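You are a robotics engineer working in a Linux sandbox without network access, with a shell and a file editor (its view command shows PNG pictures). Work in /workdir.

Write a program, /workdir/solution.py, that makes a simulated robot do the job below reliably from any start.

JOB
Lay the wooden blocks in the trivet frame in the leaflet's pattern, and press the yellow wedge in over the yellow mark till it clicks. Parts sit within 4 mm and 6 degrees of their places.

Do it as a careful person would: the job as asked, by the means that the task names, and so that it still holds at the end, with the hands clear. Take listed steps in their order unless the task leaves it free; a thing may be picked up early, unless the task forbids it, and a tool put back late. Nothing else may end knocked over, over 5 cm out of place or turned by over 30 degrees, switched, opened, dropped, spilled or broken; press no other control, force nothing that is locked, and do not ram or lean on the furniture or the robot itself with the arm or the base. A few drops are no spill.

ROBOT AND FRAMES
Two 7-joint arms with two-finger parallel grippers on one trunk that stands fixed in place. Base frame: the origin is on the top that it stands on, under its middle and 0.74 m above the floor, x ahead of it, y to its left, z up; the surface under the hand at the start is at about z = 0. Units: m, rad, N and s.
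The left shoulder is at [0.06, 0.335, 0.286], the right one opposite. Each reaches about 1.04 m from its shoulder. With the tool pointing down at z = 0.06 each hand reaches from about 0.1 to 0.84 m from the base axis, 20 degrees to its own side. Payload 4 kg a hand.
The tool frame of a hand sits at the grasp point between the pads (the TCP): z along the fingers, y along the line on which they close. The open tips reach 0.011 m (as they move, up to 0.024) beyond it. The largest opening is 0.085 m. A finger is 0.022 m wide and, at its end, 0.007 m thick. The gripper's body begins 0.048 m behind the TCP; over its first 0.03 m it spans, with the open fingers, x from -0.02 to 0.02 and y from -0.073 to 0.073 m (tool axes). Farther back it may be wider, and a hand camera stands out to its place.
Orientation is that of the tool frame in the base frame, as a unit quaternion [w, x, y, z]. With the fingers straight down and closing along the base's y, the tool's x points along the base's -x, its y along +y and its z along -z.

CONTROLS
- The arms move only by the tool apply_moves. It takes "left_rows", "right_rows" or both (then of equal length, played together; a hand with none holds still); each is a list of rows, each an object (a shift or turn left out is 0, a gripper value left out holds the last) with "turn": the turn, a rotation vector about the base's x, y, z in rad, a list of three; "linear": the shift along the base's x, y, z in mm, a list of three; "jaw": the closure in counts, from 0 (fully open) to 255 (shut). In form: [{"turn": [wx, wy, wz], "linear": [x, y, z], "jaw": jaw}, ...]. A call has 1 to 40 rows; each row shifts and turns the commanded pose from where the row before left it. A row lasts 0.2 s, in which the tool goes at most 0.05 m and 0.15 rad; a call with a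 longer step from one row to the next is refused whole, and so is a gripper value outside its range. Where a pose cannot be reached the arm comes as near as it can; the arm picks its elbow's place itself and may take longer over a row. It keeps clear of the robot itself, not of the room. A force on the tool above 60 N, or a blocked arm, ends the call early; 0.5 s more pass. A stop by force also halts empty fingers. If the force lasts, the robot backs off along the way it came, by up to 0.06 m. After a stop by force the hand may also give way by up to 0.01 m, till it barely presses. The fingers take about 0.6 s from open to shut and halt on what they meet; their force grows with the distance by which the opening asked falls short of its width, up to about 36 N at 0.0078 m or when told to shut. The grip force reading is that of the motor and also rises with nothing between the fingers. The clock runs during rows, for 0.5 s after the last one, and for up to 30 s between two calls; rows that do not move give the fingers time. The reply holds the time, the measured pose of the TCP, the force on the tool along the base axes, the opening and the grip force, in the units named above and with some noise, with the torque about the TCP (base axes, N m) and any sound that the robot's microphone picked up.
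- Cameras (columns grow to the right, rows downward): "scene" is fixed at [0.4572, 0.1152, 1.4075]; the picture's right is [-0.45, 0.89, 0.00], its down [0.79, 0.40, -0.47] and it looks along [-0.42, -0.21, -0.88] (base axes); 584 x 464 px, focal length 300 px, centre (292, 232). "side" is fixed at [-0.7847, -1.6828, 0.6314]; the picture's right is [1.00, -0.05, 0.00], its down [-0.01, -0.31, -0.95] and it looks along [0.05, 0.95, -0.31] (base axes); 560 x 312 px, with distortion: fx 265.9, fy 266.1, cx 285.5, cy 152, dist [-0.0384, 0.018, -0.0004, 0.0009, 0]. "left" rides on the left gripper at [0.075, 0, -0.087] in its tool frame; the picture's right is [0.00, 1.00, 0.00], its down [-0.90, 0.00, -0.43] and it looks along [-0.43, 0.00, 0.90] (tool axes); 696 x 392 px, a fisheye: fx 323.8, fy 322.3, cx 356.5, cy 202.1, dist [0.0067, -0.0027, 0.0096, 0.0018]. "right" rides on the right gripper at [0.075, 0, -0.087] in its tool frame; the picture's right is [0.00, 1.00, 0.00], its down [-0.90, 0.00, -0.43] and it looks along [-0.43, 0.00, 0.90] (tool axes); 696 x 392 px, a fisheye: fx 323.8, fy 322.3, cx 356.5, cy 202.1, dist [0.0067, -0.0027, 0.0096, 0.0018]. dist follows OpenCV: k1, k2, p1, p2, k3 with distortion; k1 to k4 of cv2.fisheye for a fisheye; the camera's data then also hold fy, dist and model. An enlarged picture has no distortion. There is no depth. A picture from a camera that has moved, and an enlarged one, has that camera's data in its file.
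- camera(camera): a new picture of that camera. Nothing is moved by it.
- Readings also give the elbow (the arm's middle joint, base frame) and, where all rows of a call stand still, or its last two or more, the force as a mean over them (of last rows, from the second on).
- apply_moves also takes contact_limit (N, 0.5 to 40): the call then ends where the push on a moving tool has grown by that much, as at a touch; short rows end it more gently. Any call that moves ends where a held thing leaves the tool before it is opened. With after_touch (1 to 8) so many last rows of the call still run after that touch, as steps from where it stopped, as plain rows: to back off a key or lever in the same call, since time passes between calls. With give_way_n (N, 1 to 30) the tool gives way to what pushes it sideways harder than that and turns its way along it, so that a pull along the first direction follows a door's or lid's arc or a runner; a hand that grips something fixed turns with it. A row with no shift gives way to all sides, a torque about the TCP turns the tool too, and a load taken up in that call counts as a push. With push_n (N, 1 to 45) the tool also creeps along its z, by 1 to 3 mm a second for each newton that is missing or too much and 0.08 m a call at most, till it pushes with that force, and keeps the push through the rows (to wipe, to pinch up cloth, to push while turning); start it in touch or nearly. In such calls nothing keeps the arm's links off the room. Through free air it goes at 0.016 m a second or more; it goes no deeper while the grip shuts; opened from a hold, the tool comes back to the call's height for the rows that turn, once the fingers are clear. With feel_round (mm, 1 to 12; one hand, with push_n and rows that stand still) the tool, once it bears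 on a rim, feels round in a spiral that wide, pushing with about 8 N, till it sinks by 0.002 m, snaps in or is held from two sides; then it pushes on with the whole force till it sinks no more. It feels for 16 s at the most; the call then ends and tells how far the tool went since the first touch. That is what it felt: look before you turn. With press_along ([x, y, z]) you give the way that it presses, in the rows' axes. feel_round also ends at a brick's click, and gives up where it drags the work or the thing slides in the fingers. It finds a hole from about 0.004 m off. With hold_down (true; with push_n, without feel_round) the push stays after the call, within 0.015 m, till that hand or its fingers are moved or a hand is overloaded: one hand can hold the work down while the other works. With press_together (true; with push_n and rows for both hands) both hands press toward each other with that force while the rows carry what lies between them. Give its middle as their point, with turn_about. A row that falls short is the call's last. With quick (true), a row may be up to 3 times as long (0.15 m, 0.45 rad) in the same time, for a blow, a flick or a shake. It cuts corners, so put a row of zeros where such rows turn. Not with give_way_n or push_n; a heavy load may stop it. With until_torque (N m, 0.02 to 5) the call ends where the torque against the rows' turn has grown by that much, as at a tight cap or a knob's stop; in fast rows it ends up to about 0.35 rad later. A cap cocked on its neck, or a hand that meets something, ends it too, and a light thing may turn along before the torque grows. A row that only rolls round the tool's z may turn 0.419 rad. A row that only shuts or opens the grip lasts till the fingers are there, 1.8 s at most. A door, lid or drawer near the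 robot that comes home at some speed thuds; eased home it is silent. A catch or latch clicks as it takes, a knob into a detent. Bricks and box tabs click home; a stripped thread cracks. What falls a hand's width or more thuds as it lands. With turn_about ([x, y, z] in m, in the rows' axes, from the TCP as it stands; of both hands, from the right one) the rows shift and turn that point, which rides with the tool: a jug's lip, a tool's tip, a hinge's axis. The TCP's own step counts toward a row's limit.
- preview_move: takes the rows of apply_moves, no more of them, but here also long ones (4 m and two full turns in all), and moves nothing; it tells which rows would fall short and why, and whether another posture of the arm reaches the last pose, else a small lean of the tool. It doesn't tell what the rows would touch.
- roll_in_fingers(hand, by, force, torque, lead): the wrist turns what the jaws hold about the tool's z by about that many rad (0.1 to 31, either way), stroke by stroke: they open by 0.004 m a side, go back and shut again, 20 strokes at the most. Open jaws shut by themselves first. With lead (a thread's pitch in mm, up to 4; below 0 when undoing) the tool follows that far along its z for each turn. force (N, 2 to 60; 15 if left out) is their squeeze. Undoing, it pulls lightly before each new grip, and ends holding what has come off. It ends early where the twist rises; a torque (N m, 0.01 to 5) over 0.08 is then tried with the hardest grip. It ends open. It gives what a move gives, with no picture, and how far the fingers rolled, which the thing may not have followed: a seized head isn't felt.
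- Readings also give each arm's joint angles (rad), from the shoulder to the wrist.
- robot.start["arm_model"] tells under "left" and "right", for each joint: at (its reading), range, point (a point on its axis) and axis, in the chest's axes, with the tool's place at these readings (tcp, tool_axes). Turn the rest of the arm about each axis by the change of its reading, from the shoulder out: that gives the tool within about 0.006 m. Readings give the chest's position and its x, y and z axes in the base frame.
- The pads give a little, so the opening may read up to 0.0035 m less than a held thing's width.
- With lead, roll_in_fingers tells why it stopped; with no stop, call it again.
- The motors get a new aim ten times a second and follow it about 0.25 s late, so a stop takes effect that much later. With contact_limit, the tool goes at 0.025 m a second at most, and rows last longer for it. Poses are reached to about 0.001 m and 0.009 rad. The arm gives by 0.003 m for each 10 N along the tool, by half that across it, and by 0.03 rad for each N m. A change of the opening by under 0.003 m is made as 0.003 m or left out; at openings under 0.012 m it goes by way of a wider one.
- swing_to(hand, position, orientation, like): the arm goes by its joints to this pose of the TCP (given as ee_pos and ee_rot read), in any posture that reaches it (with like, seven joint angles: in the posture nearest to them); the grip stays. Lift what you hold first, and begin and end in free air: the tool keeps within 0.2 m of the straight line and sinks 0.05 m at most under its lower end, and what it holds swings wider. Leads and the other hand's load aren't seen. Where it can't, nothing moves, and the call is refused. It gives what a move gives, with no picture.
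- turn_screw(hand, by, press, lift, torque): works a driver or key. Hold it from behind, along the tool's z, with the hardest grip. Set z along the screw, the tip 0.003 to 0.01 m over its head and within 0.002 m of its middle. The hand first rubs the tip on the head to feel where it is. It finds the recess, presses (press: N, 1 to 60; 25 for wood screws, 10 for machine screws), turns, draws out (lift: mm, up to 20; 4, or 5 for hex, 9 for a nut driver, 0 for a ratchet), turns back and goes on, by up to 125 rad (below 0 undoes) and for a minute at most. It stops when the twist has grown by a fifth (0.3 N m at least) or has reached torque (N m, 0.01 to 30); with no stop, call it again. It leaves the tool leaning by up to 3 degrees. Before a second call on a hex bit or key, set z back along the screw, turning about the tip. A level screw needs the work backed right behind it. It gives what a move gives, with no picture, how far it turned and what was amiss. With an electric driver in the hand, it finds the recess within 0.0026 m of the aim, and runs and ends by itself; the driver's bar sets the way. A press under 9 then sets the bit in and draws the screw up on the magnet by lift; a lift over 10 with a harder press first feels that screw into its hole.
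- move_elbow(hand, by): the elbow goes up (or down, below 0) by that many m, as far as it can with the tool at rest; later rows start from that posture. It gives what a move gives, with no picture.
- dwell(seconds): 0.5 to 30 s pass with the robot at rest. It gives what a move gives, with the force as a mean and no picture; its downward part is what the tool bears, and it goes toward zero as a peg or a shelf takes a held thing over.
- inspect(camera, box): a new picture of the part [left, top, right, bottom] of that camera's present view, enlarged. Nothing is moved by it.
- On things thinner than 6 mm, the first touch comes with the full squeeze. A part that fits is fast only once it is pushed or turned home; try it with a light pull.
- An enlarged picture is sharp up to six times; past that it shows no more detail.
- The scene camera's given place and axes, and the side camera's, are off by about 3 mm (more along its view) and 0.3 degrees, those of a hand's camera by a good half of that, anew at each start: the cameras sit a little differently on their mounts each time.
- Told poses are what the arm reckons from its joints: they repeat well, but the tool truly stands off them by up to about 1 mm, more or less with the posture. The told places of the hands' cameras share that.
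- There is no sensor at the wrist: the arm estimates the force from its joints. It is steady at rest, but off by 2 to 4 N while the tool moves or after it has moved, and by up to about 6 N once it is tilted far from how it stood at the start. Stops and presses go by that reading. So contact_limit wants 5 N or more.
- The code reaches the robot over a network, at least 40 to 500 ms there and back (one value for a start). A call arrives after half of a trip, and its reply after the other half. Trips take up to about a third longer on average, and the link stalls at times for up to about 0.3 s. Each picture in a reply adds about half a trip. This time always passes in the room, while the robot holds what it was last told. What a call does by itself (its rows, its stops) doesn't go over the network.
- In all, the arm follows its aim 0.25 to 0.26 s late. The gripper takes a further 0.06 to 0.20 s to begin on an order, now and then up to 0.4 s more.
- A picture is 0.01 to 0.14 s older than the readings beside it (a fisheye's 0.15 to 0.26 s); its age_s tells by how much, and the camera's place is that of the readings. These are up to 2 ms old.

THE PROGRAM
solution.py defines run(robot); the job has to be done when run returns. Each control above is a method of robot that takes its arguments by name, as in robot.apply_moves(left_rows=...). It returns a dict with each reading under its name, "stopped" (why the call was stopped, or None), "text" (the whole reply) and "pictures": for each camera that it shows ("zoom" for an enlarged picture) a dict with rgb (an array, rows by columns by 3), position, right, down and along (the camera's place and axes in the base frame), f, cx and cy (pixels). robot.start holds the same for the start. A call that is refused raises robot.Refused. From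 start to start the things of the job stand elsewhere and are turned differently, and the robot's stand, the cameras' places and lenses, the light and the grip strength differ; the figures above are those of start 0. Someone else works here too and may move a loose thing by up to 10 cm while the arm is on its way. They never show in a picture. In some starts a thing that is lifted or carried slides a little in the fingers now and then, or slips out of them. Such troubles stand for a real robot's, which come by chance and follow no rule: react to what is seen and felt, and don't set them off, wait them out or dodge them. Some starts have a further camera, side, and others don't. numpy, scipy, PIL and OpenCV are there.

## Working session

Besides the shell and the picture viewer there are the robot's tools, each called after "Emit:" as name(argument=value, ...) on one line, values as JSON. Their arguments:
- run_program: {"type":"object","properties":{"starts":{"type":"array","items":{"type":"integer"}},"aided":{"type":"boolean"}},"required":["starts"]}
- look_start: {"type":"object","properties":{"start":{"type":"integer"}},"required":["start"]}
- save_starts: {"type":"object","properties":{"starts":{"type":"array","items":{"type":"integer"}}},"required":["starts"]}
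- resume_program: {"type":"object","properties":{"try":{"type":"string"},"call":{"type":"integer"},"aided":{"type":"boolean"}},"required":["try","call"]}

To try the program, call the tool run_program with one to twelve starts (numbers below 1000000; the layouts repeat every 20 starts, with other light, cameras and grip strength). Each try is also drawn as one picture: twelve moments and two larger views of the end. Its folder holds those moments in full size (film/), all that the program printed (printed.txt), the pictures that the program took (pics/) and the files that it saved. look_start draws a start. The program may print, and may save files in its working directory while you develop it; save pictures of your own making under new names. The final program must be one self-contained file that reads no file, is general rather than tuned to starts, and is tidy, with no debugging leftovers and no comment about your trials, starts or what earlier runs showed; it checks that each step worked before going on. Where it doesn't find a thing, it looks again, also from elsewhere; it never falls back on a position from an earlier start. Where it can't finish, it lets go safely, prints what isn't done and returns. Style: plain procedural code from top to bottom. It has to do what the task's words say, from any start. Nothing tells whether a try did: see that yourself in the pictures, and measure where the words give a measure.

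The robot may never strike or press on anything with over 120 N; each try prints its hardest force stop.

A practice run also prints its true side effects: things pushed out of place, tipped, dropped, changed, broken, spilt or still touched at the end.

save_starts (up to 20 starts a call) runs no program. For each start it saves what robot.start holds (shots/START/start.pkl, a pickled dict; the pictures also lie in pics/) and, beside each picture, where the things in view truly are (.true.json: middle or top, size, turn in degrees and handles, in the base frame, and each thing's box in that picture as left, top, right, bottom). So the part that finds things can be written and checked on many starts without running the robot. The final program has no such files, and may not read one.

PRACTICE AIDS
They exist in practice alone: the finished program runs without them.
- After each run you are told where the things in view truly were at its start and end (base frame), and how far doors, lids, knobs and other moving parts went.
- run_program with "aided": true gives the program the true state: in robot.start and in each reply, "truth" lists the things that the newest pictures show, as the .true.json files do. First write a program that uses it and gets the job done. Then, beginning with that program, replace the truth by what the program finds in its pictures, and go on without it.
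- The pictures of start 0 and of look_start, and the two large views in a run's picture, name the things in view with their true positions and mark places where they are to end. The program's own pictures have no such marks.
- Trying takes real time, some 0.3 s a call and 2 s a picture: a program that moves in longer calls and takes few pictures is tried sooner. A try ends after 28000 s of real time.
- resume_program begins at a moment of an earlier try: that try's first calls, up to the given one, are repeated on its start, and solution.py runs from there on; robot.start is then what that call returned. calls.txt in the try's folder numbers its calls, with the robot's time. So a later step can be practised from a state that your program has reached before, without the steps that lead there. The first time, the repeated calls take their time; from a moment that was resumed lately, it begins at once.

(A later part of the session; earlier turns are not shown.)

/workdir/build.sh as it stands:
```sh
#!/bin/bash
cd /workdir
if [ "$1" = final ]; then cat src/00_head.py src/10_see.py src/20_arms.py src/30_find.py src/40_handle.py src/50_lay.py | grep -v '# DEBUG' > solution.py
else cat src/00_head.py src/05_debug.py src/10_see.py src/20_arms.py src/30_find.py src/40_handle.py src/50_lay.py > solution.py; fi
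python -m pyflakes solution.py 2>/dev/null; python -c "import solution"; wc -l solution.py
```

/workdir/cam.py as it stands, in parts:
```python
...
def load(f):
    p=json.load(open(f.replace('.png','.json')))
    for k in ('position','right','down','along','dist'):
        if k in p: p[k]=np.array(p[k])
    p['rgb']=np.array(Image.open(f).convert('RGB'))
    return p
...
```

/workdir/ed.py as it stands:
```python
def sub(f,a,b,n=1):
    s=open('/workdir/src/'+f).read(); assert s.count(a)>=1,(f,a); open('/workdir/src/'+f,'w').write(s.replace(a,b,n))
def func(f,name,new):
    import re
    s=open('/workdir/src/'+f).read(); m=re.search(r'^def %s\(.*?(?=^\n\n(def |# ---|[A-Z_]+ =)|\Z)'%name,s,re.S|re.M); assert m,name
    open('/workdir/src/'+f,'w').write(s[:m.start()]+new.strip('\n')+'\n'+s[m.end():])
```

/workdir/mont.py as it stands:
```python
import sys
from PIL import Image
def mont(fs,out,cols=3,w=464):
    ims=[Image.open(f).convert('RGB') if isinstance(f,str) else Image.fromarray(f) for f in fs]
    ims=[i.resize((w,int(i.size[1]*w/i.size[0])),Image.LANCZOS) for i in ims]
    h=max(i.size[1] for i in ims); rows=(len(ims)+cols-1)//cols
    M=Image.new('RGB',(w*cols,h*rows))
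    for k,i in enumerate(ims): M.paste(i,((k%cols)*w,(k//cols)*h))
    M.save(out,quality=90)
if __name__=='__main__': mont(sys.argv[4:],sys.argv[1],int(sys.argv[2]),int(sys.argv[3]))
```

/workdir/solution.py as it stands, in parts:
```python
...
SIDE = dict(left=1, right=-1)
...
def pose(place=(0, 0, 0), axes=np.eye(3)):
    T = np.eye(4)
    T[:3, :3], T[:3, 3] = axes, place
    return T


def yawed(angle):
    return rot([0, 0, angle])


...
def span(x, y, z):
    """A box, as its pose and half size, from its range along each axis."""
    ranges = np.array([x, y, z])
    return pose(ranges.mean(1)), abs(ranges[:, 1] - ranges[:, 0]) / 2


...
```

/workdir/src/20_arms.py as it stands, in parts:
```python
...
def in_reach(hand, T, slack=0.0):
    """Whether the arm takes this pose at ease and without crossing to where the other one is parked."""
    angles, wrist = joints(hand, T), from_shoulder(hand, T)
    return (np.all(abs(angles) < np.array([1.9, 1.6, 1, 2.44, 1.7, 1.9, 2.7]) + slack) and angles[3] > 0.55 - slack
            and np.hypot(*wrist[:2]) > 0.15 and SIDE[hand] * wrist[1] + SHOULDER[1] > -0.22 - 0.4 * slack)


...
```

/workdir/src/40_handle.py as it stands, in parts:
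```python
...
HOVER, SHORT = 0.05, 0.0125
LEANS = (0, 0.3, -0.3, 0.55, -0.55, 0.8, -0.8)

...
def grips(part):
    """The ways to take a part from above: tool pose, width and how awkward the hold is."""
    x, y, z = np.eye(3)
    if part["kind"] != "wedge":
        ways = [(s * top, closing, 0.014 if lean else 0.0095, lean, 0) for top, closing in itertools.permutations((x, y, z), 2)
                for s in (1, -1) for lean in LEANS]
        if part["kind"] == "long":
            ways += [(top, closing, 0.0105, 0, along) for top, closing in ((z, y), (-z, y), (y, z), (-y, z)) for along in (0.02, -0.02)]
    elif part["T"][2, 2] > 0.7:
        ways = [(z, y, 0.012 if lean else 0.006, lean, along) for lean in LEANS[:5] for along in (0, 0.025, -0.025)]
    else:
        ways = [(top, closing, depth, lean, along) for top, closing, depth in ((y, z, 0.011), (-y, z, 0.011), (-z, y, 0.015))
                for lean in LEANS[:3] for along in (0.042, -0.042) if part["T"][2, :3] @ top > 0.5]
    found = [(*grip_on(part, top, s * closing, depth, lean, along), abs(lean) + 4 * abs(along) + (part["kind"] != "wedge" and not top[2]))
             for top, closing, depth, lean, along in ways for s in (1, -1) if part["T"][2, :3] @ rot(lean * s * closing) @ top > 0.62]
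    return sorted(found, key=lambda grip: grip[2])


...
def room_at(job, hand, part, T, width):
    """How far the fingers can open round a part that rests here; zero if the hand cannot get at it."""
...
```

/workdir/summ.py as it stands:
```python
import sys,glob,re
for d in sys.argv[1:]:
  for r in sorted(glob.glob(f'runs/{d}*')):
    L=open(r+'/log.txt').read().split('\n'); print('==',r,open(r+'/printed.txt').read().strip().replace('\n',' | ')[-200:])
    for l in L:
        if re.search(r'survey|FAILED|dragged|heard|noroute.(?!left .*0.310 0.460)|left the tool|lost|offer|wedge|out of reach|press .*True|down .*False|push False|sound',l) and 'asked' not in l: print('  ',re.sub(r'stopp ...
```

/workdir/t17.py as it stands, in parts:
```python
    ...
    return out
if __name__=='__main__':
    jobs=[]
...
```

Emit:
run_program(starts=[26,28,30,31,34,38,39,21,23,24,27,57])

```text
start 26: the program ran to its end; ended at 900 s after 486 calls; force stops 0; side effects: none; picture: runs/017_start26/film.png
truly, at the start (base frame, m): trivet frame middle [0.28, 0.131, 0.019], turned -88.0 degrees; long walnut block middle [0.358, -0.196, 0.021], turned -123.0 degrees; long maple block middle [0.367, -0.055, 0.021], turned -91.0 degrees; long cherry block middle [0.289, -0.071, 0.021], turned 169.0 degrees; square maple block middle [0.196, 0.501, 0.021], turned 117.0 degrees; long cherry block middle [0.42, 0.481, 0.021], turned 64.0 degrees; long walnut block middle [0.432, -0.053, 0.021], turned -82.0 degrees; square maple block middle [0.244, -0.219, 0.021], turned -153.0 degrees; square cherry block middle [0.283, 0.363, 0.021], turned -24.0 degrees; long walnut block middle [0.251, 0.495, 0.021], turned -95.0 degrees; long maple block middle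 [0.435, -0.2, 0.021], turned 173.0 degrees; square cherry block middle [0.284, 0.422, 0.021], turned -92.0 degrees; long maple block middle [0.431, 0.223, 0.021], turned 158.0 degrees; long cherry block middle [0.463, 0.349, 0.021], turned 0.0 degrees; long walnut block middle [0.172, -0.096, 0.016], turned -18.0 degrees; locking wedge middle [0.485, -0.032, 0.017], turned 10.0 degrees
truly, at the end (base frame, m): trivet frame middle [0.28, 0.131, 0.019], turned -88.0 degrees; long walnut block middle [0.323, 0.201, 0.029], turned -88.0 degrees; long maple block middle [0.325, 0.141, 0.029], turned -88.0 degrees; long cherry block middle [0.328, 0.08, 0.029], turned -88.0 degrees; square maple block middle [0.298, 0.065, 0.029], turned 2.0 degrees; long cherry block middle [0.294, 0.17, 0.029], turned -88.0 degrees; long walnut block middle [0.297, 0.11, 0.029], turned -88.0 degrees; square maple block middle [0.293, 0.214, 0.029], turned -88.0 degrees; square cherry block middle [0.268, 0.064, 0.029], turned -178.0 degrees; long walnut block middle [0.238, 0.078, 0.029], turned -88.0 degrees; long maple block middle [0.232, 0.197, 0.029], turned -88.0 degrees; square cherry block middle [0.263, 0.213, 0.029], turned 2.0 degrees; long maple block middle [0.267, 0.109, 0.029], turned 92.0 degrees; long cherry block middle [0.235, 0.137, 0.029], turned -88.0 degrees; long walnut block middle [0.265, 0.168, 0.029], turned 92.0 degrees; locking wedge middle [0.284, 0.041, 0.029], turned -88.0 degrees
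filled 15 pictures 107

start 28: the program ran to its end; ended at 963 s after 496 calls; force stops 0; side effects: none; picture: runs/017_start28/film.png
truly, at the start (base frame, m): trivet frame middle [0.26, -0.058, 0.019], turned -70.0 degrees; long walnut block middle [0.383, -0.406, 0.021], turned 24.0 degrees; long maple block middle [0.48, -0.13, 0.021], turned 53.0 degrees; long cherry block middle [0.464, -0.334, 0.021], turned -68.0 degrees; square maple block middle [0.231, 0.347, 0.021], turned 107.0 degrees; long cherry block middle [0.392, 0.273, 0.021], turned -89.0 degrees; long walnut block middle [0.373, -0.234, 0.021], turned 50.0 degrees; square maple block middle [0.143, -0.251, 0.011], turned -63.0 degrees; square cherry block middle [0.284, 0.321, 0.021], turned 157.0 degrees; long walnut block middle [0.143, 0.252, 0.011], turned 58.0 degrees; long maple block middle [0.295, -0.356, 0.021], turned -115.0 degrees; square cherry block middle [0.281, 0.215, 0.021], turned 41.0 degrees; long maple block middle [0.333, 0.134, 0.021], turned -125.0 degrees; long cherry block middle [0.481, 0.166, 0.021], turned -103.0 degrees; long walnut block middle [0.251, -0.254, 0.021], turned -54.0 degrees; locking wedge middle [0.422, 0.059, 0.017], turned -145.0 degrees
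truly, at the end (base frame, m): trivet frame middle [0.26, -0.058, 0.019], turned -70.0 degrees; long walnut block middle [0.283, -0.073, 0.029], turned -70.0 degrees; long maple block middle [0.3, -0.035, 0.029], turned 110.0 degrees; long cherry block middle [0.321, -0.091, 0.029], turned -70.0 degrees; square maple block middle [0.246, 0.025, 0.029], turned 110.0 degrees; long cherry block middle [0.262, -0.017, 0.029], turned -70.0 degrees; long walnut block middle [0.279, 0.021, 0.029], turned 110.0 degrees; square maple block middle [0.298, -0.116, 0.029], turned -70.0 degrees; square cherry block middle [0.27, -0.126, 0.029], turned 20.0 degrees; long walnut block middle [0.236, -0.122, 0.029], turned 110.0 degrees; long maple block middle [0.195, -0.01, 0.029], turned -70.0 degrees; square cherry block middle [0.218, 0.014, 0.029], turned 20.0 degrees; long maple block middle [0.255, -0.084, 0.029], turned -70.0 degrees; long cherry block middle [0.215, -0.066, 0.029], turned -70.0 degrees; long walnut block middle [0.234, -0.028, 0.029], turned -70.0 degrees; locking wedge middle [0.292, -0.142, 0.029], turned -69.0 degrees
filled 15 pictures 104

start 30: the program ran to its end; ended at 984 s after 484 calls; force stops 0; side effects: none; picture: runs/017_start30/film.png
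truly, at the start (base frame, m): trivet frame middle [0.285, -0.03, 0.019], turned -90.0 degrees; long walnut block middle [0.339, -0.397, 0.021], turned 12.0 degrees; long maple block middle [0.468, -0.101, 0.021], turned 80.0 degrees; long cherry block middle [0.464, -0.322, 0.021], turned -39.0 degrees; square maple block middle [0.162, 0.136, 0.011], turned 52.0 degrees; long cherry block middle [0.353, 0.352, 0.021], turned 89.0 degrees; long walnut block middle [0.414, -0.196, 0.021], turned 133.0 degrees; square maple block middle [0.154, -0.376, 0.011], turned -44.0 degrees; square cherry block middle [0.3, 0.16, 0.021], turned -89.0 degrees; long walnut block middle [0.163, 0.311, 0.011], turned -125.0 degrees; long maple block middle [0.269, -0.359, 0.021], turned -103.0 degrees; square cherry block middle [0.295, 0.319, 0.021], turned -83.0 degrees; long maple block middle [0.365, 0.16, 0.021], turned -89.0 degrees; long cherry block middle [0.44, 0.114, 0.021], turned 19.0 degrees; long walnut block middle [0.176, -0.292, 0.017], turned -45.0 degrees; locking wedge middle [0.448, 0.015, 0.017], turned -171.0 degrees
truly, at the end (base frame, m): trivet frame middle [0.285, -0.03, 0.019], turned -90.0 degrees; long walnut block middle [0.331, 0.038, 0.029], turned 90.0 degrees; long maple block middle [0.331, -0.022, 0.029], turned 90.0 degrees; long cherry block middle [0.331, -0.082, 0.029], turned 90.0 degrees; square maple block middle [0.301, 0.052, 0.029], turned 90.0 degrees; long cherry block middle [0.301, 0.007, 0.029], turned 90.0 degrees; long walnut block middle [0.3, -0.053, 0.029], turned 90.0 degrees; square maple block middle [0.301, -0.098, 0.029], turned 0.0 degrees; square cherry block middle [0.271, 0.053, 0.029], turned -180.0 degrees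; long walnut block middle [0.271, 0.008, 0.029], turned -90.0 degrees; long maple block middle [0.24, 0.038, 0.029], turned -90.0 degrees; square cherry block middle [0.271, -0.098, 0.029], turned -90.0 degrees; long maple block middle [0.271, -0.053, 0.029], turned -90.0 degrees; long cherry block middle [0.24, -0.022, 0.029], turned -90.0 degrees; long walnut block middle [0.24, -0.082, 0.029], turned 90.0 degrees; locking wedge middle [0.285, -0.12, 0.029], turned -90.0 degrees
filled 15 pictures 101

start 31: the program ran to its end; ended at 928 s after 488 calls; force stops 0; side effects: none; picture: runs/017_start31/film.png
truly, at the start (base frame, m): trivet frame middle [0.285, -0.03, 0.019], turned -90.0 degrees; long walnut block middle [0.419, -0.353, 0.021], turned 57.0 degrees; long maple block middle [0.403, -0.143, 0.021], turned 174.0 degrees; long cherry block middle [0.306, -0.19, 0.021], turned -79.0 degrees; square maple block middle [0.172, 0.327, 0.011], turned 74.0 degrees; long cherry block middle [0.422, 0.321, 0.021], turned -28.0 degrees; long walnut block middle [0.365, -0.223, 0.021], turned -101.0 degrees; square maple block middle [0.165, -0.327, 0.011], turned -135.0 degrees; square cherry block middle [0.285, 0.188, 0.021], turned 93.0 degrees; long walnut block middle [0.234, 0.255, 0.021], turned -87.0 degrees; long maple block middle [0.324, -0.419, 0.021], turned 56.0 degrees; square cherry block middle [0.285, 0.291, 0.021], turned -160.0 degrees; long maple block middle [0.409, 0.164, 0.021], turned 56.0 degrees; long cherry block middle [0.483, -0.058, 0.021], turned 99.0 degrees; long walnut block middle [0.26, -0.323, 0.021], turned -90.0 degrees; locking wedge middle [0.49, 0.101, 0.017], turned 125.0 degrees
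truly, at the end (base frame, m): trivet frame middle [0.285, -0.03, 0.019], turned -90.0 degrees; long walnut block middle [0.331, 0.038, 0.029], turned 90.0 degrees; long maple block middle [0.241, 0.038, 0.029], turned -90.0 degrees; long cherry block middle [0.24, -0.022, 0.029], turned -90.0 degrees; square maple block middle [0.301, 0.053, 0.029], turned 90.0 degrees; long cherry block middle [0.301, 0.008, 0.029], turned -90.0 degrees; long walnut block middle [0.301, -0.052, 0.029], turned -90.0 degrees; square maple block middle [0.301, -0.097, 0.029], turned -180.0 degrees; square cherry block middle [0.271, 0.052, 0.029], turned 90.0 degrees; long walnut block middle [0.271, 0.007, 0.029], turned -90.0 degrees; long maple block middle [0.331, -0.022, 0.029], turned 90.0 degrees; square cherry block middle [0.271, -0.097, 0.029], turned -180.0 degrees; long maple block middle [0.271, -0.053, 0.029], turned 90.0 degrees; long cherry block middle [0.331, -0.082, 0.029], turned 90.0 degrees; long walnut block middle [0.241, -0.082, 0.029], turned -90.0 degrees; locking wedge middle [0.285, -0.12, 0.029], turned -90.0 degrees
filled 15 pictures 104

start 34: the program ran to its end; ended at 1116 s after 520 calls; force stops 0; side effects: none; picture: runs/017_start34/film.png
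truly, at the start (base frame, m): trivet frame middle [0.285, -0.08, 0.019], turned -90.0 degrees; long walnut block middle [0.434, -0.438, 0.021], turned 44.0 degrees; long maple block middle [0.365, -0.27, 0.021], turned -93.0 degrees; long cherry block middle [0.3, -0.27, 0.021], turned -91.0 degrees; square maple block middle [0.174, 0.236, 0.011], turned 52.0 degrees; long cherry block middle [0.463, 0.212, 0.021], turned 81.0 degrees; long walnut block middle [0.426, -0.235, 0.021], turned 138.0 degrees; square maple block middle [0.14, -0.306, 0.011], turned 39.0 degrees; square cherry block middle [0.311, 0.086, 0.021], turned 121.0 degrees; long walnut block middle [0.169, 0.092, 0.011], turned -115.0 degrees; long maple block middle [0.291, -0.44, 0.021], turned -106.0 degrees; square cherry block middle [0.29, 0.247, 0.021], turned -117.0 degrees; long maple block middle [0.368, 0.089, 0.021], turned 73.0 degrees; long cherry block middle [0.43, 0.11, 0.021], turned -95.0 degrees; long walnut block middle [0.191, -0.416, 0.02], turned -177.0 degrees; locking wedge middle [0.42, -0.08, 0.021], turned 0.0 degrees
truly, at the end (base frame, m): trivet frame middle [0.285, -0.08, 0.019], turned -90.0 degrees; long walnut block middle [0.271, -0.042, 0.029], turned 90.0 degrees; long maple block middle [0.33, -0.072, 0.029], turned -90.0 degrees; long cherry block middle [0.241, -0.072, 0.029], turned -90.0 degrees; square maple block middle [0.301, 0.003, 0.029], turned 90.0 degrees; long cherry block middle [0.301, -0.042, 0.029], turned 90.0 degrees; long walnut block middle [0.331, -0.012, 0.029], turned 90.0 degrees; square maple block middle [0.3, -0.147, 0.029], turned 0.0 degrees; square cherry block middle [0.271, 0.003, 0.029], turned 90.0 degrees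; long walnut block middle [0.301, -0.102, 0.029], turned -90.0 degrees; long maple block middle [0.24, -0.012, 0.029], turned -90.0 degrees; square cherry block middle [0.27, -0.147, 0.029], turned 90.0 degrees; long maple block middle [0.271, -0.102, 0.029], turned 90.0 degrees; long cherry block middle [0.33, -0.132, 0.029], turned -90.0 degrees; long walnut block middle [0.24, -0.132, 0.029], turned -90.0 degrees; locking wedge middle [0.285, -0.17, 0.029], turned 90.0 degrees
filled 15 pictures 104

start 38: the program ran to its end; ended at 1078 s after 488 calls; force stops 0; side effects: none; picture: runs/017_start38/film.png
truly, at the start (base frame, m): trivet frame middle [0.266, 0.045, 0.019], turned -90.0 degrees; long walnut block middle [0.427, -0.255, 0.021], turned 22.0 degrees; long maple block middle [0.365, -0.12, 0.021], turned -93.0 degrees; long cherry block middle [0.3, -0.142, 0.021], turned -74.0 degrees; square maple block middle [0.27, 0.438, 0.021], turned -30.0 degrees; long cherry block middle [0.372, 0.417, 0.021], turned -117.0 degrees; long walnut block middle [0.468, -0.079, 0.021], turned -60.0 degrees; square maple block middle [0.144, -0.222, 0.011], turned 49.0 degrees; square cherry block middle [0.309, 0.23, 0.021], turned 28.0 degrees; long walnut block middle [0.165, 0.303, 0.011], turned 53.0 degrees; long maple block middle [0.335, -0.295, 0.021], turned -131.0 degrees; square cherry block middle [0.3, 0.36, 0.021], turned -94.0 degrees; long maple block middle [0.38, 0.162, 0.021], turned 83.0 degrees; long cherry block middle [0.482, 0.214, 0.021], turned -147.0 degrees; long walnut block middle [0.22, -0.236, 0.021], turned 130.0 degrees; locking wedge middle [0.441, 0.076, 0.017], turned 77.0 degrees
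truly, at the end (base frame, m): trivet frame middle [0.266, 0.045, 0.019], turned -90.0 degrees; long walnut block middle [0.312, 0.112, 0.029], turned 90.0 degrees; long maple block middle [0.252, 0.023, 0.029], turned -91.0 degrees; long cherry block middle [0.311, -0.009, 0.029], turned -91.0 degrees; square maple block middle [0.282, 0.127, 0.029], turned 0.0 degrees; long cherry block middle [0.282, 0.083, 0.029], turned 89.0 degrees; long walnut block middle [0.282, 0.023, 0.029], turned -90.0 degrees; square maple block middle [0.281, -0.022, 0.029], turned 90.0 degrees; square cherry block middle [0.253, 0.128, 0.029], turned 0.0 degrees; long walnut block middle [0.221, -0.007, 0.029], turned 90.0 degrees; long maple block middle [0.312, 0.052, 0.029], turned -90.0 degrees; square cherry block middle [0.251, -0.023, 0.029], turned 0.0 degrees; long maple block middle [0.221, 0.113, 0.029], turned 89.0 degrees; long cherry block middle [0.222, 0.053, 0.029], turned 90.0 degrees; long walnut block middle [0.252, 0.083, 0.029], turned 89.0 degrees; locking wedge middle [0.265, -0.045, 0.029], turned 89.0 degrees
filled 15 pictures 102

start 39: the program ran to its end; ended at 1094 s after 604 calls; force stops 0; side effects: none; picture: runs/017_start39/film.png
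truly, at the start (base frame, m): trivet frame middle [0.285, -0.08, 0.019], turned -90.0 degrees; long walnut block middle [0.374, -0.423, 0.021], turned -108.0 degrees; long maple block middle [0.473, -0.105, 0.021], turned -139.0 degrees; long cherry block middle [0.3, -0.27, 0.021], turned -91.0 degrees; square maple block middle [0.158, 0.2, 0.011], turned -43.0 degrees; long cherry block middle [0.428, 0.252, 0.021], turned -139.0 degrees; long walnut block middle [0.422, -0.219, 0.021], turned 46.0 degrees; square maple block middle [0.233, -0.416, 0.021], turned 173.0 degrees; square cherry block middle [0.311, 0.107, 0.021], turned -84.0 degrees; long walnut block middle [0.205, 0.106, 0.021], turned -93.0 degrees; long maple block middle [0.318, -0.437, 0.021], turned -95.0 degrees; square cherry block middle [0.29, 0.191, 0.021], turned 86.0 degrees; long maple block middle [0.444, 0.032, 0.021], turned 52.0 degrees; long cherry block middle [0.374, 0.091, 0.021], turned -69.0 degrees; long walnut block middle [0.168, -0.32, 0.016], turned -49.0 degrees; locking wedge middle [0.42, -0.08, 0.021], turned 0.0 degrees
truly, at the end (base frame, m): trivet frame middle [0.285, -0.08, 0.019], turned -90.0 degrees; long walnut block middle [0.271, -0.042, 0.029], turned -90.0 degrees; long maple block middle [0.24, -0.012, 0.029], turned -90.0 degrees; long cherry block middle [0.24, -0.072, 0.029], turned -90.0 degrees; square maple block middle [0.301, 0.003, 0.029], turned 0.0 degrees; long cherry block middle [0.301, -0.042, 0.029], turned 90.0 degrees; long walnut block middle [0.331, -0.012, 0.029], turned 90.0 degrees; square maple block middle [0.301, -0.147, 0.029], turned -180.0 degrees; square cherry block middle [0.271, 0.003, 0.029], turned -180.0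 degrees; long walnut block middle [0.301, -0.102, 0.029], turned -90.0 degrees; long maple block middle [0.331, -0.072, 0.029], turned -90.0 degrees; square cherry block middle [0.27, -0.147, 0.029], turned 0.0 degrees; long maple block middle [0.271, -0.102, 0.029], turned 90.0 degrees; long cherry block middle [0.331, -0.132, 0.029], turned -90.0 degrees; long walnut block middle [0.24, -0.132, 0.029], turned -91.0 degrees; locking wedge middle [0.285, -0.17, 0.029], turned -90.0 degrees
filled 15 pictures 145

start 21: the program ran to its end; ended at 1925 s after 927 calls; force stops 0; side effects: none; picture: runs/017_start21/film.png
truly, at the start (base frame, m): trivet frame middle [0.266, -0.014, 0.017], turned 2.0 degrees; long walnut block middle [0.406, -0.363, 0.021], turned -18.0 degrees; long maple block middle [0.365, -0.22, 0.021], turned -93.0 degrees; long cherry block middle [0.3, -0.22, 0.021], turned -91.0 degrees; square maple block middle [0.229, 0.287, 0.021], turned 14.0 degrees; long cherry block middle [0.385, 0.257, 0.021], turned -89.0 degrees; long walnut block middle [0.43, -0.22, 0.021], turned -84.0 degrees; square maple block middle [0.176, -0.343, 0.015], turned -19.0 degrees; square cherry block middle [0.3, 0.114, 0.021], turned -98.0 degrees; long walnut block middle [0.218, 0.203, 0.021], turned -141.0 degrees; long maple block middle [0.309, -0.372, 0.021], turned 19.0 degrees; square cherry block middle [0.284, 0.335, 0.021], turned 174.0 degrees; long maple block middle [0.365, 0.16, 0.021], turned -89.0 degrees; long cherry block middle [0.456, -0.132, 0.021], turned -137.0 degrees; long walnut block middle [0.189, -0.274, 0.02], turned -26.0 degrees; locking wedge middle [0.452, 0.018, 0.017], turned 135.0 degrees
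truly, at the end (base frame, m): trivet frame middle [0.266, -0.014, 0.017], turned 2.0 degrees; long walnut block middle [0.197, 0.029, 0.027], turned 2.0 degrees; long maple block middle [0.256, 0.031, 0.028], turned 2.0 degrees; long cherry block middle [0.26, -0.059, 0.028], turned -178.0 degrees; square maple block middle [0.183, -0.001, 0.027], turned -88.0 degrees; long cherry block middle [0.228, 0.0, 0.027], turned -178.0 degrees; long walnut block middle [0.288, 0.003, 0.028], turned 2.0 degrees; square maple block middle [0.333, 0.004, 0.029], turned -178.0 degrees; square cherry block middle [0.184, -0.031, 0.027], turned -88.0 degrees; long walnut block middle [0.229, -0.029, 0.027], turned -178.0 degrees; long maple block middle [0.2, -0.061, 0.027], turned 2.0 degrees; square cherry block middle [0.334, -0.026, 0.029], turned 91.0 degrees; long maple block middle [0.289, -0.027, 0.028], turned 2.0 degrees; long cherry block middle [0.316, 0.034, 0.029], turned -178.0 degrees; long walnut block middle [0.319, -0.057, 0.029], turned -178.0 degrees; locking wedge middle [0.356, -0.011, 0.029], turned -178.0 degrees
filled 15 pictures 246

start 23: the program ran to its end; ended at 1125 s after 533 calls; force stops 0; side effects: none; picture: runs/017_start23/film.png
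truly, at the start (base frame, m): trivet frame middle [0.285, 0.07, 0.019], turned -90.0 degrees; long walnut block middle [0.358, -0.285, 0.021], turned 77.0 degrees; long maple block middle [0.365, -0.12, 0.021], turned -93.0 degrees; long cherry block middle [0.309, -0.12, 0.021], turned -94.0 degrees; square maple block middle [0.145, 0.396, 0.011], turned 143.0 degrees; long cherry block middle [0.427, 0.382, 0.021], turned 39.0 degrees; long walnut block middle [0.449, -0.132, 0.021], turned 154.0 degrees; square maple block middle [0.259, -0.303, 0.021], turned -58.0 degrees; square cherry block middle [0.282, 0.307, 0.021], turned -37.0 degrees; long walnut block middle [0.173, 0.24, 0.016], turned -109.0 degrees; long maple block middle [0.435, -0.231, 0.021], turned 18.0 degrees; square cherry block middle [0.296, 0.386, 0.021], turned 79.0 degrees; long maple block middle [0.468, 0.249, 0.021], turned -2.0 degrees; long cherry block middle [0.419, 0.177, 0.021], turned -151.0 degrees; long walnut block middle [0.245, -0.131, 0.021], turned -97.0 degrees; locking wedge middle [0.449, 0.002, 0.017], turned -129.0 degrees
truly, at the end (base frame, m): trivet frame middle [0.285, 0.07, 0.019], turned -90.0 degrees; long walnut block middle [0.358, -0.285, 0.021], turned 77.0 degrees; long maple block middle [0.33, 0.078, 0.029], turned -90.0 degrees; long cherry block middle [0.33, 0.018, 0.029], turned -90.0 degrees; square maple block middle [0.141, 0.412, 0.011], turned 140.0 degrees; long cherry block middle [0.427, 0.382, 0.021], turned 39.0 degrees; long walnut block middle [0.3, 0.046, 0.029], turned -90.0 degrees; square maple block middle [0.301, 0.151, 0.029], turned 0.0 degrees; square cherry block middle [0.282, 0.307, 0.021], turned -37.0 degrees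; long walnut block middle [0.173, 0.24, 0.016], turned -109.0 degrees; long maple block middle [0.435, -0.231, 0.021], turned 18.0 degrees; square cherry block middle [0.296, 0.386, 0.021], turned 79.0 degrees; long maple block middle [0.468, 0.249, 0.021], turned -2.0 degrees; long cherry block middle [0.299, 0.106, 0.029], turned -90.0 degrees; long walnut block middle [0.33, 0.138, 0.029], turned -90.0 degrees; locking wedge middle [0.449, 0.002, 0.017], turned -129.0 degrees
Not finished: the maple square could not be put in its place. Still to be laid: maple square, cherry square, walnut long, maple long, cherry square, maple long, cherry long, walnut long, yellow wedge.
filled 6 pictures 181

start 24: the program ran to its end; ended at 981 s after 475 calls; force stops 0; side effects: none; picture: runs/017_start24/film.png
truly, at the start (base frame, m): trivet frame middle [0.285, 0.07, 0.019], turned -90.0 degrees; long walnut block middle [0.421, -0.238, 0.021], turned 113.0 degrees; long maple block middle [0.48, 0.128, 0.021], turned 94.0 degrees; long cherry block middle [0.3, -0.12, 0.021], turned -91.0 degrees; square maple block middle [0.18, 0.23, 0.016], turned -59.0 degrees; long cherry block middle [0.378, 0.411, 0.021], turned 12.0 degrees; long walnut block middle [0.463, -0.132, 0.021], turned 157.0 degrees; square maple block middle [0.237, -0.19, 0.021], turned 77.0 degrees; square cherry block middle [0.314, 0.245, 0.021], turned 78.0 degrees; long walnut block middle [0.232, 0.289, 0.021], turned 176.0 degrees; long maple block middle [0.353, -0.313, 0.021], turned -1.0 degrees; square cherry block middle [0.289, 0.352, 0.021], turned -127.0 degrees; long maple block middle [0.411, 0.189, 0.021], turned 19.0 degrees; long cherry block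 middle [0.441, 0.246, 0.021], turned 173.0 degrees; long walnut block middle [0.15, -0.244, 0.011], turned 124.0 degrees; locking wedge middle [0.439, 0.011, 0.017], turned -110.0 degrees
truly, at the end (base frame, m): trivet frame middle [0.285, 0.07, 0.019], turned -90.0 degrees; long walnut block middle [0.301, 0.048, 0.029], turned 90.0 degrees; long maple block middle [0.271, 0.047, 0.029], turned 90.0 degrees; long cherry block middle [0.331, 0.017, 0.029], turned -90.0 degrees; square maple block middle [0.301, 0.002, 0.029], turned 0.0 degrees; long cherry block middle [0.241, 0.078, 0.029], turned -90.0 degrees; long walnut block middle [0.33, 0.137, 0.029], turned 90.0 degrees; square maple block middle [0.301, 0.153, 0.029], turned -180.0 degrees; square cherry block middle [0.271, 0.152, 0.029], turned 0.0 degrees; long walnut block middle [0.271, 0.107, 0.029], turned -90.0 degrees; long maple block middle [0.331, 0.077, 0.029], turned 90.0 degrees; square cherry block middle [0.271, 0.002, 0.029], turned 90.0 degrees; long maple block middle [0.241, 0.138, 0.029], turned -90.0 degrees; long cherry block middle [0.301, 0.108, 0.029], turned 90.0 degrees; long walnut block middle [0.24, 0.017, 0.029], turned 90.0 degrees; locking wedge middle [0.285, -0.02, 0.029], turned 90.0 degrees
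filled 15 pictures 100

start 27: the program ran to its end; ended at 885 s after 451 calls; force stops 0; side effects: none; picture: runs/017_start27/film.png
truly, at the start (base frame, m): trivet frame middle [0.285, -0.03, 0.019], turned -90.0 degrees; long walnut block middle [0.391, -0.331, 0.021], turned 26.0 degrees; long maple block middle [0.435, -0.146, 0.021], turned -22.0 degrees; long cherry block middle [0.313, -0.21, 0.021], turned 57.0 degrees; square maple block middle [0.183, 0.261, 0.017], turned 102.0 degrees; long cherry block middle [0.422, 0.34, 0.021], turned -19.0 degrees; long walnut block middle [0.43, -0.22, 0.021], turned -84.0 degrees; square maple block middle [0.167, -0.237, 0.011], turned 115.0 degrees; square cherry block middle [0.289, 0.113, 0.021], turned 95.0 degrees; long walnut block middle [0.158, 0.169, 0.011], turned 129.0 degrees; long maple block middle [0.371, -0.41, 0.021], turned -136.0 degrees; square cherry block middle [0.286, 0.222, 0.021], turned 74.0 degrees; long maple block middle [0.437, 0.136, 0.021], turned 21.0 degrees; long cherry block middle [0.446, 0.076, 0.021], turned -7.0 degrees; long walnut block middle [0.21, -0.396, 0.021], turned 136.0 degrees; locking wedge middle [0.42, -0.03, 0.021], turned 0.0 degrees
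truly, at the end (base frame, m): trivet frame middle [0.285, -0.03, 0.019], turned -90.0 degrees; long walnut block middle [0.331, 0.038, 0.029], turned 90.0 degrees; long maple block middle [0.331, -0.022, 0.029], turned 90.0 degrees; long cherry block middle [0.331, -0.082, 0.029], turned 90.0 degrees; square maple block middle [0.301, -0.098, 0.029], turned -90.0 degrees; long cherry block middle [0.241, -0.022, 0.029], turned -90.0 degrees; long walnut block middle [0.301, -0.053, 0.029], turned -90.0 degrees; square maple block middle [0.301, 0.053, 0.029], turned 90.0 degrees; square cherry block middle [0.27, 0.053, 0.029], turned 90.0 degrees; long walnut block middle [0.271, 0.008, 0.029], turned 90.0 degrees; long maple block middle [0.271, -0.052, 0.029], turned -90.0 degrees; square cherry block middle [0.271, -0.097, 0.029], turned 0.0 degrees; long maple block middle [0.24, 0.038, 0.029], turned -90.0 degrees; long cherry block middle [0.301, 0.008, 0.029], turned -90.0 degrees; long walnut block middle [0.241, -0.082, 0.029], turned 90.0 degrees; locking wedge middle [0.285, -0.12, 0.029], turned 90.0 degrees
filled 15 pictures 96

start 57: the program ran to its end; ended at 1254 s after 597 calls; force stops 0; side effects: none; picture: runs/017_start57/film.png
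truly, at the start (base frame, m): trivet frame middle [0.235, 0.02, 0.019], turned -90.0 degrees; long walnut block middle [0.331, -0.333, 0.021], turned 70.0 degrees; long maple block middle [0.423, -0.006, 0.021], turned -86.0 degrees; long cherry block middle [0.25, -0.17, 0.021], turned -91.0 degrees; square maple block middle [0.127, 0.393, 0.015], turned 15.0 degrees; long cherry block middle [0.413, 0.3, 0.021], turned 7.0 degrees; long walnut block middle [0.428, -0.181, 0.021], turned -66.0 degrees; square maple block middle [0.1, -0.236, 0.011], turned -120.0 degrees; square cherry block middle [0.249, 0.376, 0.021], turned 118.0 degrees; long walnut block middle [0.223, 0.247, 0.021], turned 111.0 degrees; long maple block middle [0.245, -0.354, 0.021], turned 12.0 degrees; square cherry block middle [0.237, 0.162, 0.021], turned -116.0 degrees; long maple block middle [0.315, 0.21, 0.021], turned -89.0 degrees; long cherry block middle [0.394, 0.171, 0.021], turned -37.0 degrees; long walnut block middle [0.166, -0.32, 0.021], turned 164.0 degrees; locking wedge middle [0.335, -0.035, 0.017], turned -176.0 degrees
truly, at the end (base frame, m): trivet frame middle [0.235, 0.02, 0.019], turned -90.0 degrees; long walnut block middle [0.25, -0.002, 0.029], turned 90.0 degrees; long maple block middle [0.281, 0.028, 0.029], turned -90.0 degrees; long cherry block middle [0.25, -0.17, 0.021], turned -91.0 degrees; square maple block middle [0.127, 0.392, 0.015], turned 14.0 degrees; long cherry block middle [0.251, 0.058, 0.029], turned -90.0 degrees; long walnut block middle [0.281, 0.088, 0.029], turned -90.0 degrees; square maple block middle [0.25, 0.102, 0.029], turned 180.0 degrees; square cherry block middle [0.249, 0.376, 0.021], turned 118.0 degrees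; long walnut block middle [0.223, 0.247, 0.021], turned 111.0 degrees; long maple block middle [0.245, -0.354, 0.021], turned 12.0 degrees; square cherry block middle [0.237, 0.162, 0.021], turned -116.0 degrees; long maple block middle [0.315, 0.21, 0.021], turned -89.0 degrees; long cherry block middle [0.28, -0.032, 0.029], turned -90.0 degrees; long walnut block middle [0.166, -0.32, 0.021], turned 164.0 degrees; locking wedge middle [0.335, -0.035, 0.017], turned -176.0 degrees
Not finished: the maple square could not be put in its place. Still to be laid: maple square, cherry square, walnut long, maple long, cherry square, maple long, cherry long, walnut long, yellow wedge.
filled 6 pictures 221
```

```bash
cd /workdir; ls runs/017_start23; python summ.py 017_start23 | head -30; python summ.py 017_start57 | head -30
```

```text
calls.txt
data.pkl
film
film.png
log.txt
pics
printed.txt
solution.py
texts.txt
== runs/017_start23 square could not be put in its place. Still to be laid: maple square, cherry square, walnut long, maple long, cherry square, maple long, cherry long, walnut long, yellow wedge. | filled 6 pictures 181
   45 p10 survey 7 15 [0.285 0.069 0.019]
   78 p13 FAILED step
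   124 p22 survey 8 15 [0.285 0.069 0.019]
   269 p37 reply right  11 (right hand): the held thing left the tool; 
   269 p37 lost right 0
   269 p37 FAILED step
   299 p45 survey 8 12 [0.285 0.069 0.018]
   451 p59 dragged [0.000 0.025 0.000] 0.55
   451 p59 FAILED step
   477 p67 survey 8 9 [0.285 0.069 0.019]
   503 p67 dragged [0.000 0.025 0.000] 0.55
   503 p67 FAILED step
   532 p75 survey 8 9 [0.285 0.069 0.019]
   556 p75 dragged [0.000 0.025 0.000] 0.55
   556 p75 FAILED step
   583 p83 survey 8 9 [0.284 0.069 0.019]
   614 p83 dragged [0.000 0.025 0.000] 0.55
   614 p83 FAILED step
   645 p91 survey 8 9 [0.285 0.069 0.019]
   664 p91 FAILED step
   690 p99 survey 8 9 [0.285 0.069 0.019]
   706 p99 FAILED step
   796 p117 survey 18 9 [0.285 0.069 0.019]
   811 p117 FAILED step
   837 p125 survey 8 9 [0.285 0.069 0.019]
   848 p125 FAILED step
   875 p133 survey 8 9 [0.285 0.069 0.019]
   888 p133 FAILED step
   915 p141 survey 8 9 [0.285 0.069 0.019]
== runs/017_start57 square could not be put in its place. Still to be laid: maple square, cherry square, walnut long, maple long, cherry square, maple long, cherry long, walnut long, yellow wedge. | filled 6 pictures 221
   46 p10 survey 7 15 [0.234 0.022 0.020]
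   316 p39 FAILED step
   400 p57 survey 18 9 [0.235 0.020 0.020]
   416 p57 FAILED step
   441 p65 survey 8 9 [0.235 0.021 0.019]
   458 p65 FAILED step
   536 p83 survey 18 9 [0.235 0.021 0.020]
   552 p83 FAILED step
   576 p91 survey 8 9 [0.235 0.021 0.019]
   593 p91 FAILED step
   678 p109 survey 18 9 [0.235 0.021 0.020]
   694 p109 FAILED step
   719 p117 survey 8 9 [0.235 0.021 0.019]
   736 p117 FAILED step
   760 p125 survey 8 9 [0.233 0.022 0.018]
   773 p125 FAILED step
   848 p143 survey 18 9 [0.235 0.021 0.020]
   864 p143 FAILED step
   941 p161 survey 18 9 [0.235 0.021 0.019]
   957 p161 FAILED step
   980 p169 survey 8 9 [0.234 0.022 0.018]
   993 p169 FAILED step
   1071 p187 survey 18 9 [0.235 0.021 0.020]
   1086 p187 FAILED step
   1110 p195 survey 8 9 [0.235 0.021 0.019]
   1124 p195 FAILED step
   1202 p213 survey 18 9 [0.235 0.021 0.020]
   1218 p213 FAILED step
   1241 p221 survey 8 9 [0.235 0.021 0.019]
```

```bash
cd /workdir && awk '$1>=440' runs/017_start23/log.txt | grep -v -E "state|noroute left .*0.460" | cut -c1-150 | head -36; echo; awk '$1>=295' runs/017_start57/log.txt | grep -v -E "state|noroute left .*0.460"| cut -c1-150 | head -24; grep -h -i -E "click|snap" runs/017_start*/log.txt | cut -c1-100 | head -3; tail -3 runs/017_start23/calls.txt | cut -c1-200
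```

```text
447 p59 reply left stopped in row 10 (left hand): the force on the tool changed by as much as was asked; the  []
451 p59 dragged [0.000 0.025 0.000] 0.55
451 p59 FAILED step
477 p67 survey 8 9 [0.285 0.069 0.019]
499 p67 reply left stopped in row 10 (left hand): the force on the tool changed by as much as was asked; the  []
503 p67 dragged [0.000 0.025 0.000] 0.55
503 p67 FAILED step
532 p75 survey 8 9 [0.285 0.069 0.019]
552 p75 reply left stopped in row 11 (left hand): the force on the tool changed by as much as was asked; the  []
556 p75 dragged [0.000 0.025 0.000] 0.55
556 p75 FAILED step
583 p83 survey 8 9 [0.284 0.069 0.019]
610 p83 reply left stopped in row 11 (left hand): the force on the tool changed by as much as was asked; the  []
614 p83 dragged [0.000 0.025 0.000] 0.55
614 p83 FAILED step
645 p91 survey 8 9 [0.285 0.069 0.019]
664 p91 FAILED step
690 p99 survey 8 9 [0.285 0.069 0.019]
706 p99 FAILED step
796 p117 survey 18 9 [0.285 0.069 0.019]
811 p117 FAILED step
837 p125 survey 8 9 [0.285 0.069 0.019]
848 p125 FAILED step
875 p133 survey 8 9 [0.285 0.069 0.019]
888 p133 FAILED step
915 p141 survey 8 9 [0.285 0.069 0.019]
928 p141 FAILED step
954 p149 survey 8 9 [0.285 0.069 0.019]
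967 p149 FAILED step
993 p157 survey 8 9 [0.285 0.069 0.018]
1008 p157 FAILED step
1035 p165 survey 8 9 [0.285 0.069 0.019]
1047 p165 FAILED step
1075 p173 survey 8 9 [0.285 0.069 0.018]
1087 p173 FAILED step
1113 p181 survey 8 9 [0.285 0.069 0.018]

297 p38 down 9.04 True [-0.598 -0.986 0.302]
304 p38 push True [-0.7 -1.3 0.2] 0
307 p39 frame 0.824 [-0.019 0.013 -0.161] [-0.006 -0.052 -0.001]
307 p39 slot 0.545 [0.3 0.1 -1.1] [0.500 -0.500] 0
316 p39 FAILED step
400 p57 survey 18 9 [0.235 0.020 0.020]
416 p57 FAILED step
441 p65 survey 8 9 [0.235 0.021 0.019]
458 p65 FAILED step
536 p83 survey 18 9 [0.235 0.021 0.020]
552 p83 FAILED step
576 p91 survey 8 9 [0.235 0.021 0.019]
593 p91 FAILED step
678 p109 survey 18 9 [0.235 0.021 0.020]
694 p109 FAILED step
719 p117 survey 8 9 [0.235 0.021 0.019]
736 p117 FAILED step
760 p125 survey 8 9 [0.233 0.022 0.018]
773 p125 FAILED step
848 p143 survey 18 9 [0.235 0.021 0.020]
864 p143 FAILED step
941 p161 survey 18 9 [0.235 0.021 0.019]
957 p161 FAILED step
980 p169 survey 8 9 [0.234 0.022 0.018]
1916 p246 reply left None ['heard: snap']
971 p100 reply left None ['heard: snap']
893 p107 reply right None ['heard: snap']
531 1113.2 s apply_moves
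532 1113.4 s camera
533 1125.2 s apply_moves
```

```bash
cd /workdir && python - <<'EOF'
import pickle
d=pickle.load(open('shots/3/start.pkl','rb'))
print([j['range'] for j in d['arm_model']['left']['joints']] if 'joints' in d['arm_model']['left'] else d['arm_model']['left'])
from PIL import Image; import numpy as np, glob
from mont import mont
ims=[np.array(Image.open(glob.glob(f'shots/{s}/pics/*scene.png')[0]).convert('RGB')) for s in (3,17,6,2,9,13)]
mont(ims,'/tmp/a.png',3,460)
EOF
```

```text
{'at': [-0.60371, 0.46618, -1.45107, 1.51617, 0.46269, 1.56573, 2.30558], 'range': [[-3.05433, 3.05433], [-2.19911, 2.19911], [-3.05433, 3.05433], [0.03491, 2.53073], [-3.05433, 3.05433], [-2.04204, 2.04204], [-3.05433, 3.05433]], 'point': [[0.06, 0.33, -0.1283], [0.0569, 0.3344, 0.0], [0.1312, 0.3934, 0.188], [0.2048, 0.4432, 0.3787], [0.3404, 0.2848, 0.3806], [0.4113, 0.2061, 0.3801], [0.4112, 0.206, 0.2126]], 'axis': [[0.0, 0.0, -1.0], [-0.5677, 0.8232, 0.0], [0.37, 0.2552, 0.8933], [0.6623, 0.6019, -0.4463], [0.6708, -0.7416, -0.0048], [0.7417, 0.6708, 0.0001], [0.0003, -0.0001, -1.0]], 'slides': [False, False, False, False, False, False, False], 'tcp': [0.4113, 0.206, 0.0706], 'tool_axes': [[-1.0, -0.0005, -0.0003], [-0.0005, 1.0, -0.0001], [0.0003, -0.0001, -1.0]]}
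```

View /tmp/a.png

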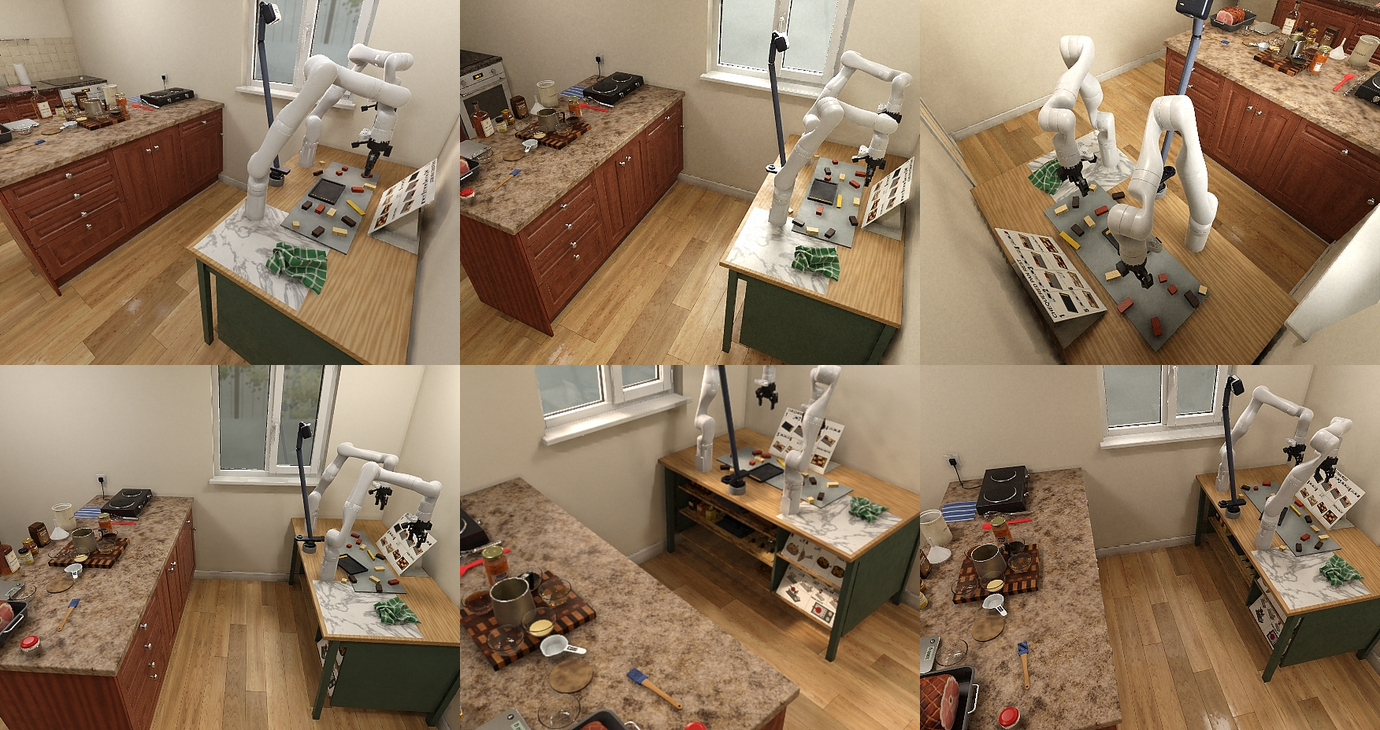

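```bash
cd /workdir && cat > t19.py <<'EOF'
"""where on the table is there no grip for a lone block?"""
from solution import *
import solution,sys
from multiprocessing import Pool
job=dict(parts=[],frame=None,leaflet=[],bounds=[span((-1,1),(0.59,1),(0,1))],slots=[],now=dict(left_width=.085,right_width=.085))
def ok(a):
    kind,x,y=a; n=0; angs=np.radians(np.arange(0,90 if kind=='square' else 180,7.5 if kind=='square' else 15))
    if np.hypot(x-.06,abs(y)-.332)<.07: return '##'
    for yaw in angs:
        part=dict(kind=kind,T=pose([x,y,.011],yawed(yaw)))
        n+=not any(room_at(job,h,part,T,w) for h in SIDE for T,w,_ in grips(part))
    return '%2d'%n if n else ' .'
if __name__=='__main__':
    ys=np.arange(.48,.12,-.03)
    with Pool(2) as P:
        for kind in ('square','long'):
            print(kind,' '.join('%2.0f'%(y*100) for y in ys))
            for x in np.arange(.22,.07,-.02): print('%6.2f'%x,' '.join(P.map(ok,[(kind,x,y) for y in ys])))
EOF
python t19.py; python - <<'EOF'
from ed import *
sub('20_arms.py','[1.9, 1.6, 1, 2.44, 1.7, 1.9, 2.7]','[1.9, 1.6, 1, 2.5, 1.7, 1.9, 2.7]')
sub('40_handle.py','LEANS = (0, 0.3, -0.3, 0.55, -0.55, 0.8, -0.8)','LEANS = (0, 0.3, -0.3, 0.5, -0.5, 0.7, -0.7, 0.85, -0.85, 1.0, -1.0)')
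sub('40_handle.py','@ top > 0.62]','@ top > 0.5]')
EOF
./build.sh; python t19.py
```

```text
square 48 45 42 39 36 33 30 27 24 21 18 15
  0.22  1  .  .  .  .  .  .  .  .  .  .  .
  0.20  2  .  .  .  .  .  .  .  .  .  .  .
  0.18  3  2  .  .  .  .  .  .  .  .  .  .
  0.16  4  3  1  .  .  .  .  .  .  .  .  .
  0.14  5  4  4  3  4  .  .  .  .  .  .  .
  0.12  7  6  8  8 ## ## ##  .  .  .  .  .
  0.10  8  7 10 11 ## ## ##  2  1  .  .  .
  0.08  9  9 12 ## ## ## ## ##  3  .  .  .
long 48 45 42 39 36 33 30 27 24 21 18 15
  0.22  1  .  .  .  .  .  .  .  .  .  .  .
  0.20  2  1  1  .  .  .  .  .  .  .  .  .
  0.18  3  3  2  .  .  .  .  .  .  .  .  .
  0.16  6  4  4  3  2  .  .  .  .  .  .  .
  0.14  8  6  7  7  7  4  2  .  .  .  .  .
  0.12  8  7  9  9 ## ## ##  .  .  .  .  .
  0.10 10 10 10 11 ## ## ##  4  1  .  .  .
  0.08 10 11 11 ## ## ## ## ##  3  .  .  .
1464 solution.py
square 48 45 42 39 36 33 30 27 24 21 18 15
  0.22  .  .  .  .  .  .  .  .  .  .  .  .
  0.20  1  .  .  .  .  .  .  .  .  .  .  .
  0.18  2  .  .  .  .  .  .  .  .  .  .  .
  0.16  3  .  .  .  .  .  .  .  .  .  .  .
  0.14  5  2  3  3  2  .  .  .  .  .  .  .
  0.12  6  4  6  7 ## ## ##  .  .  .  .  .
  0.10  7  6 10 10 ## ## ##  1  1  .  .  .
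  0.08  8  9 12 ## ## ## ## ##  2  .  .  .
long 48 45 42 39 36 33 30 27 24 21 18 15
  0.22  .  .  .  .  .  .  .  .  .  .  .  .
  0.20  .  .  .  .  .  .  .  .  .  .  .  .
  0.18  2  .  .  .  .  .  .  .  .  .  .  .
  0.16  2  .  .  .  .  .  .  .  .  .  .  .
  0.14  5  3  3  3  1  .  .  .  .  .  .  .
  0.12  6  4  5  6 ## ## ##  .  .  .  .  .
  0.10  8  7  9 10 ## ## ##  3  1  .  .  .
  0.08  8  9 11 ## ## ## ## ##  3  .  .  .
```

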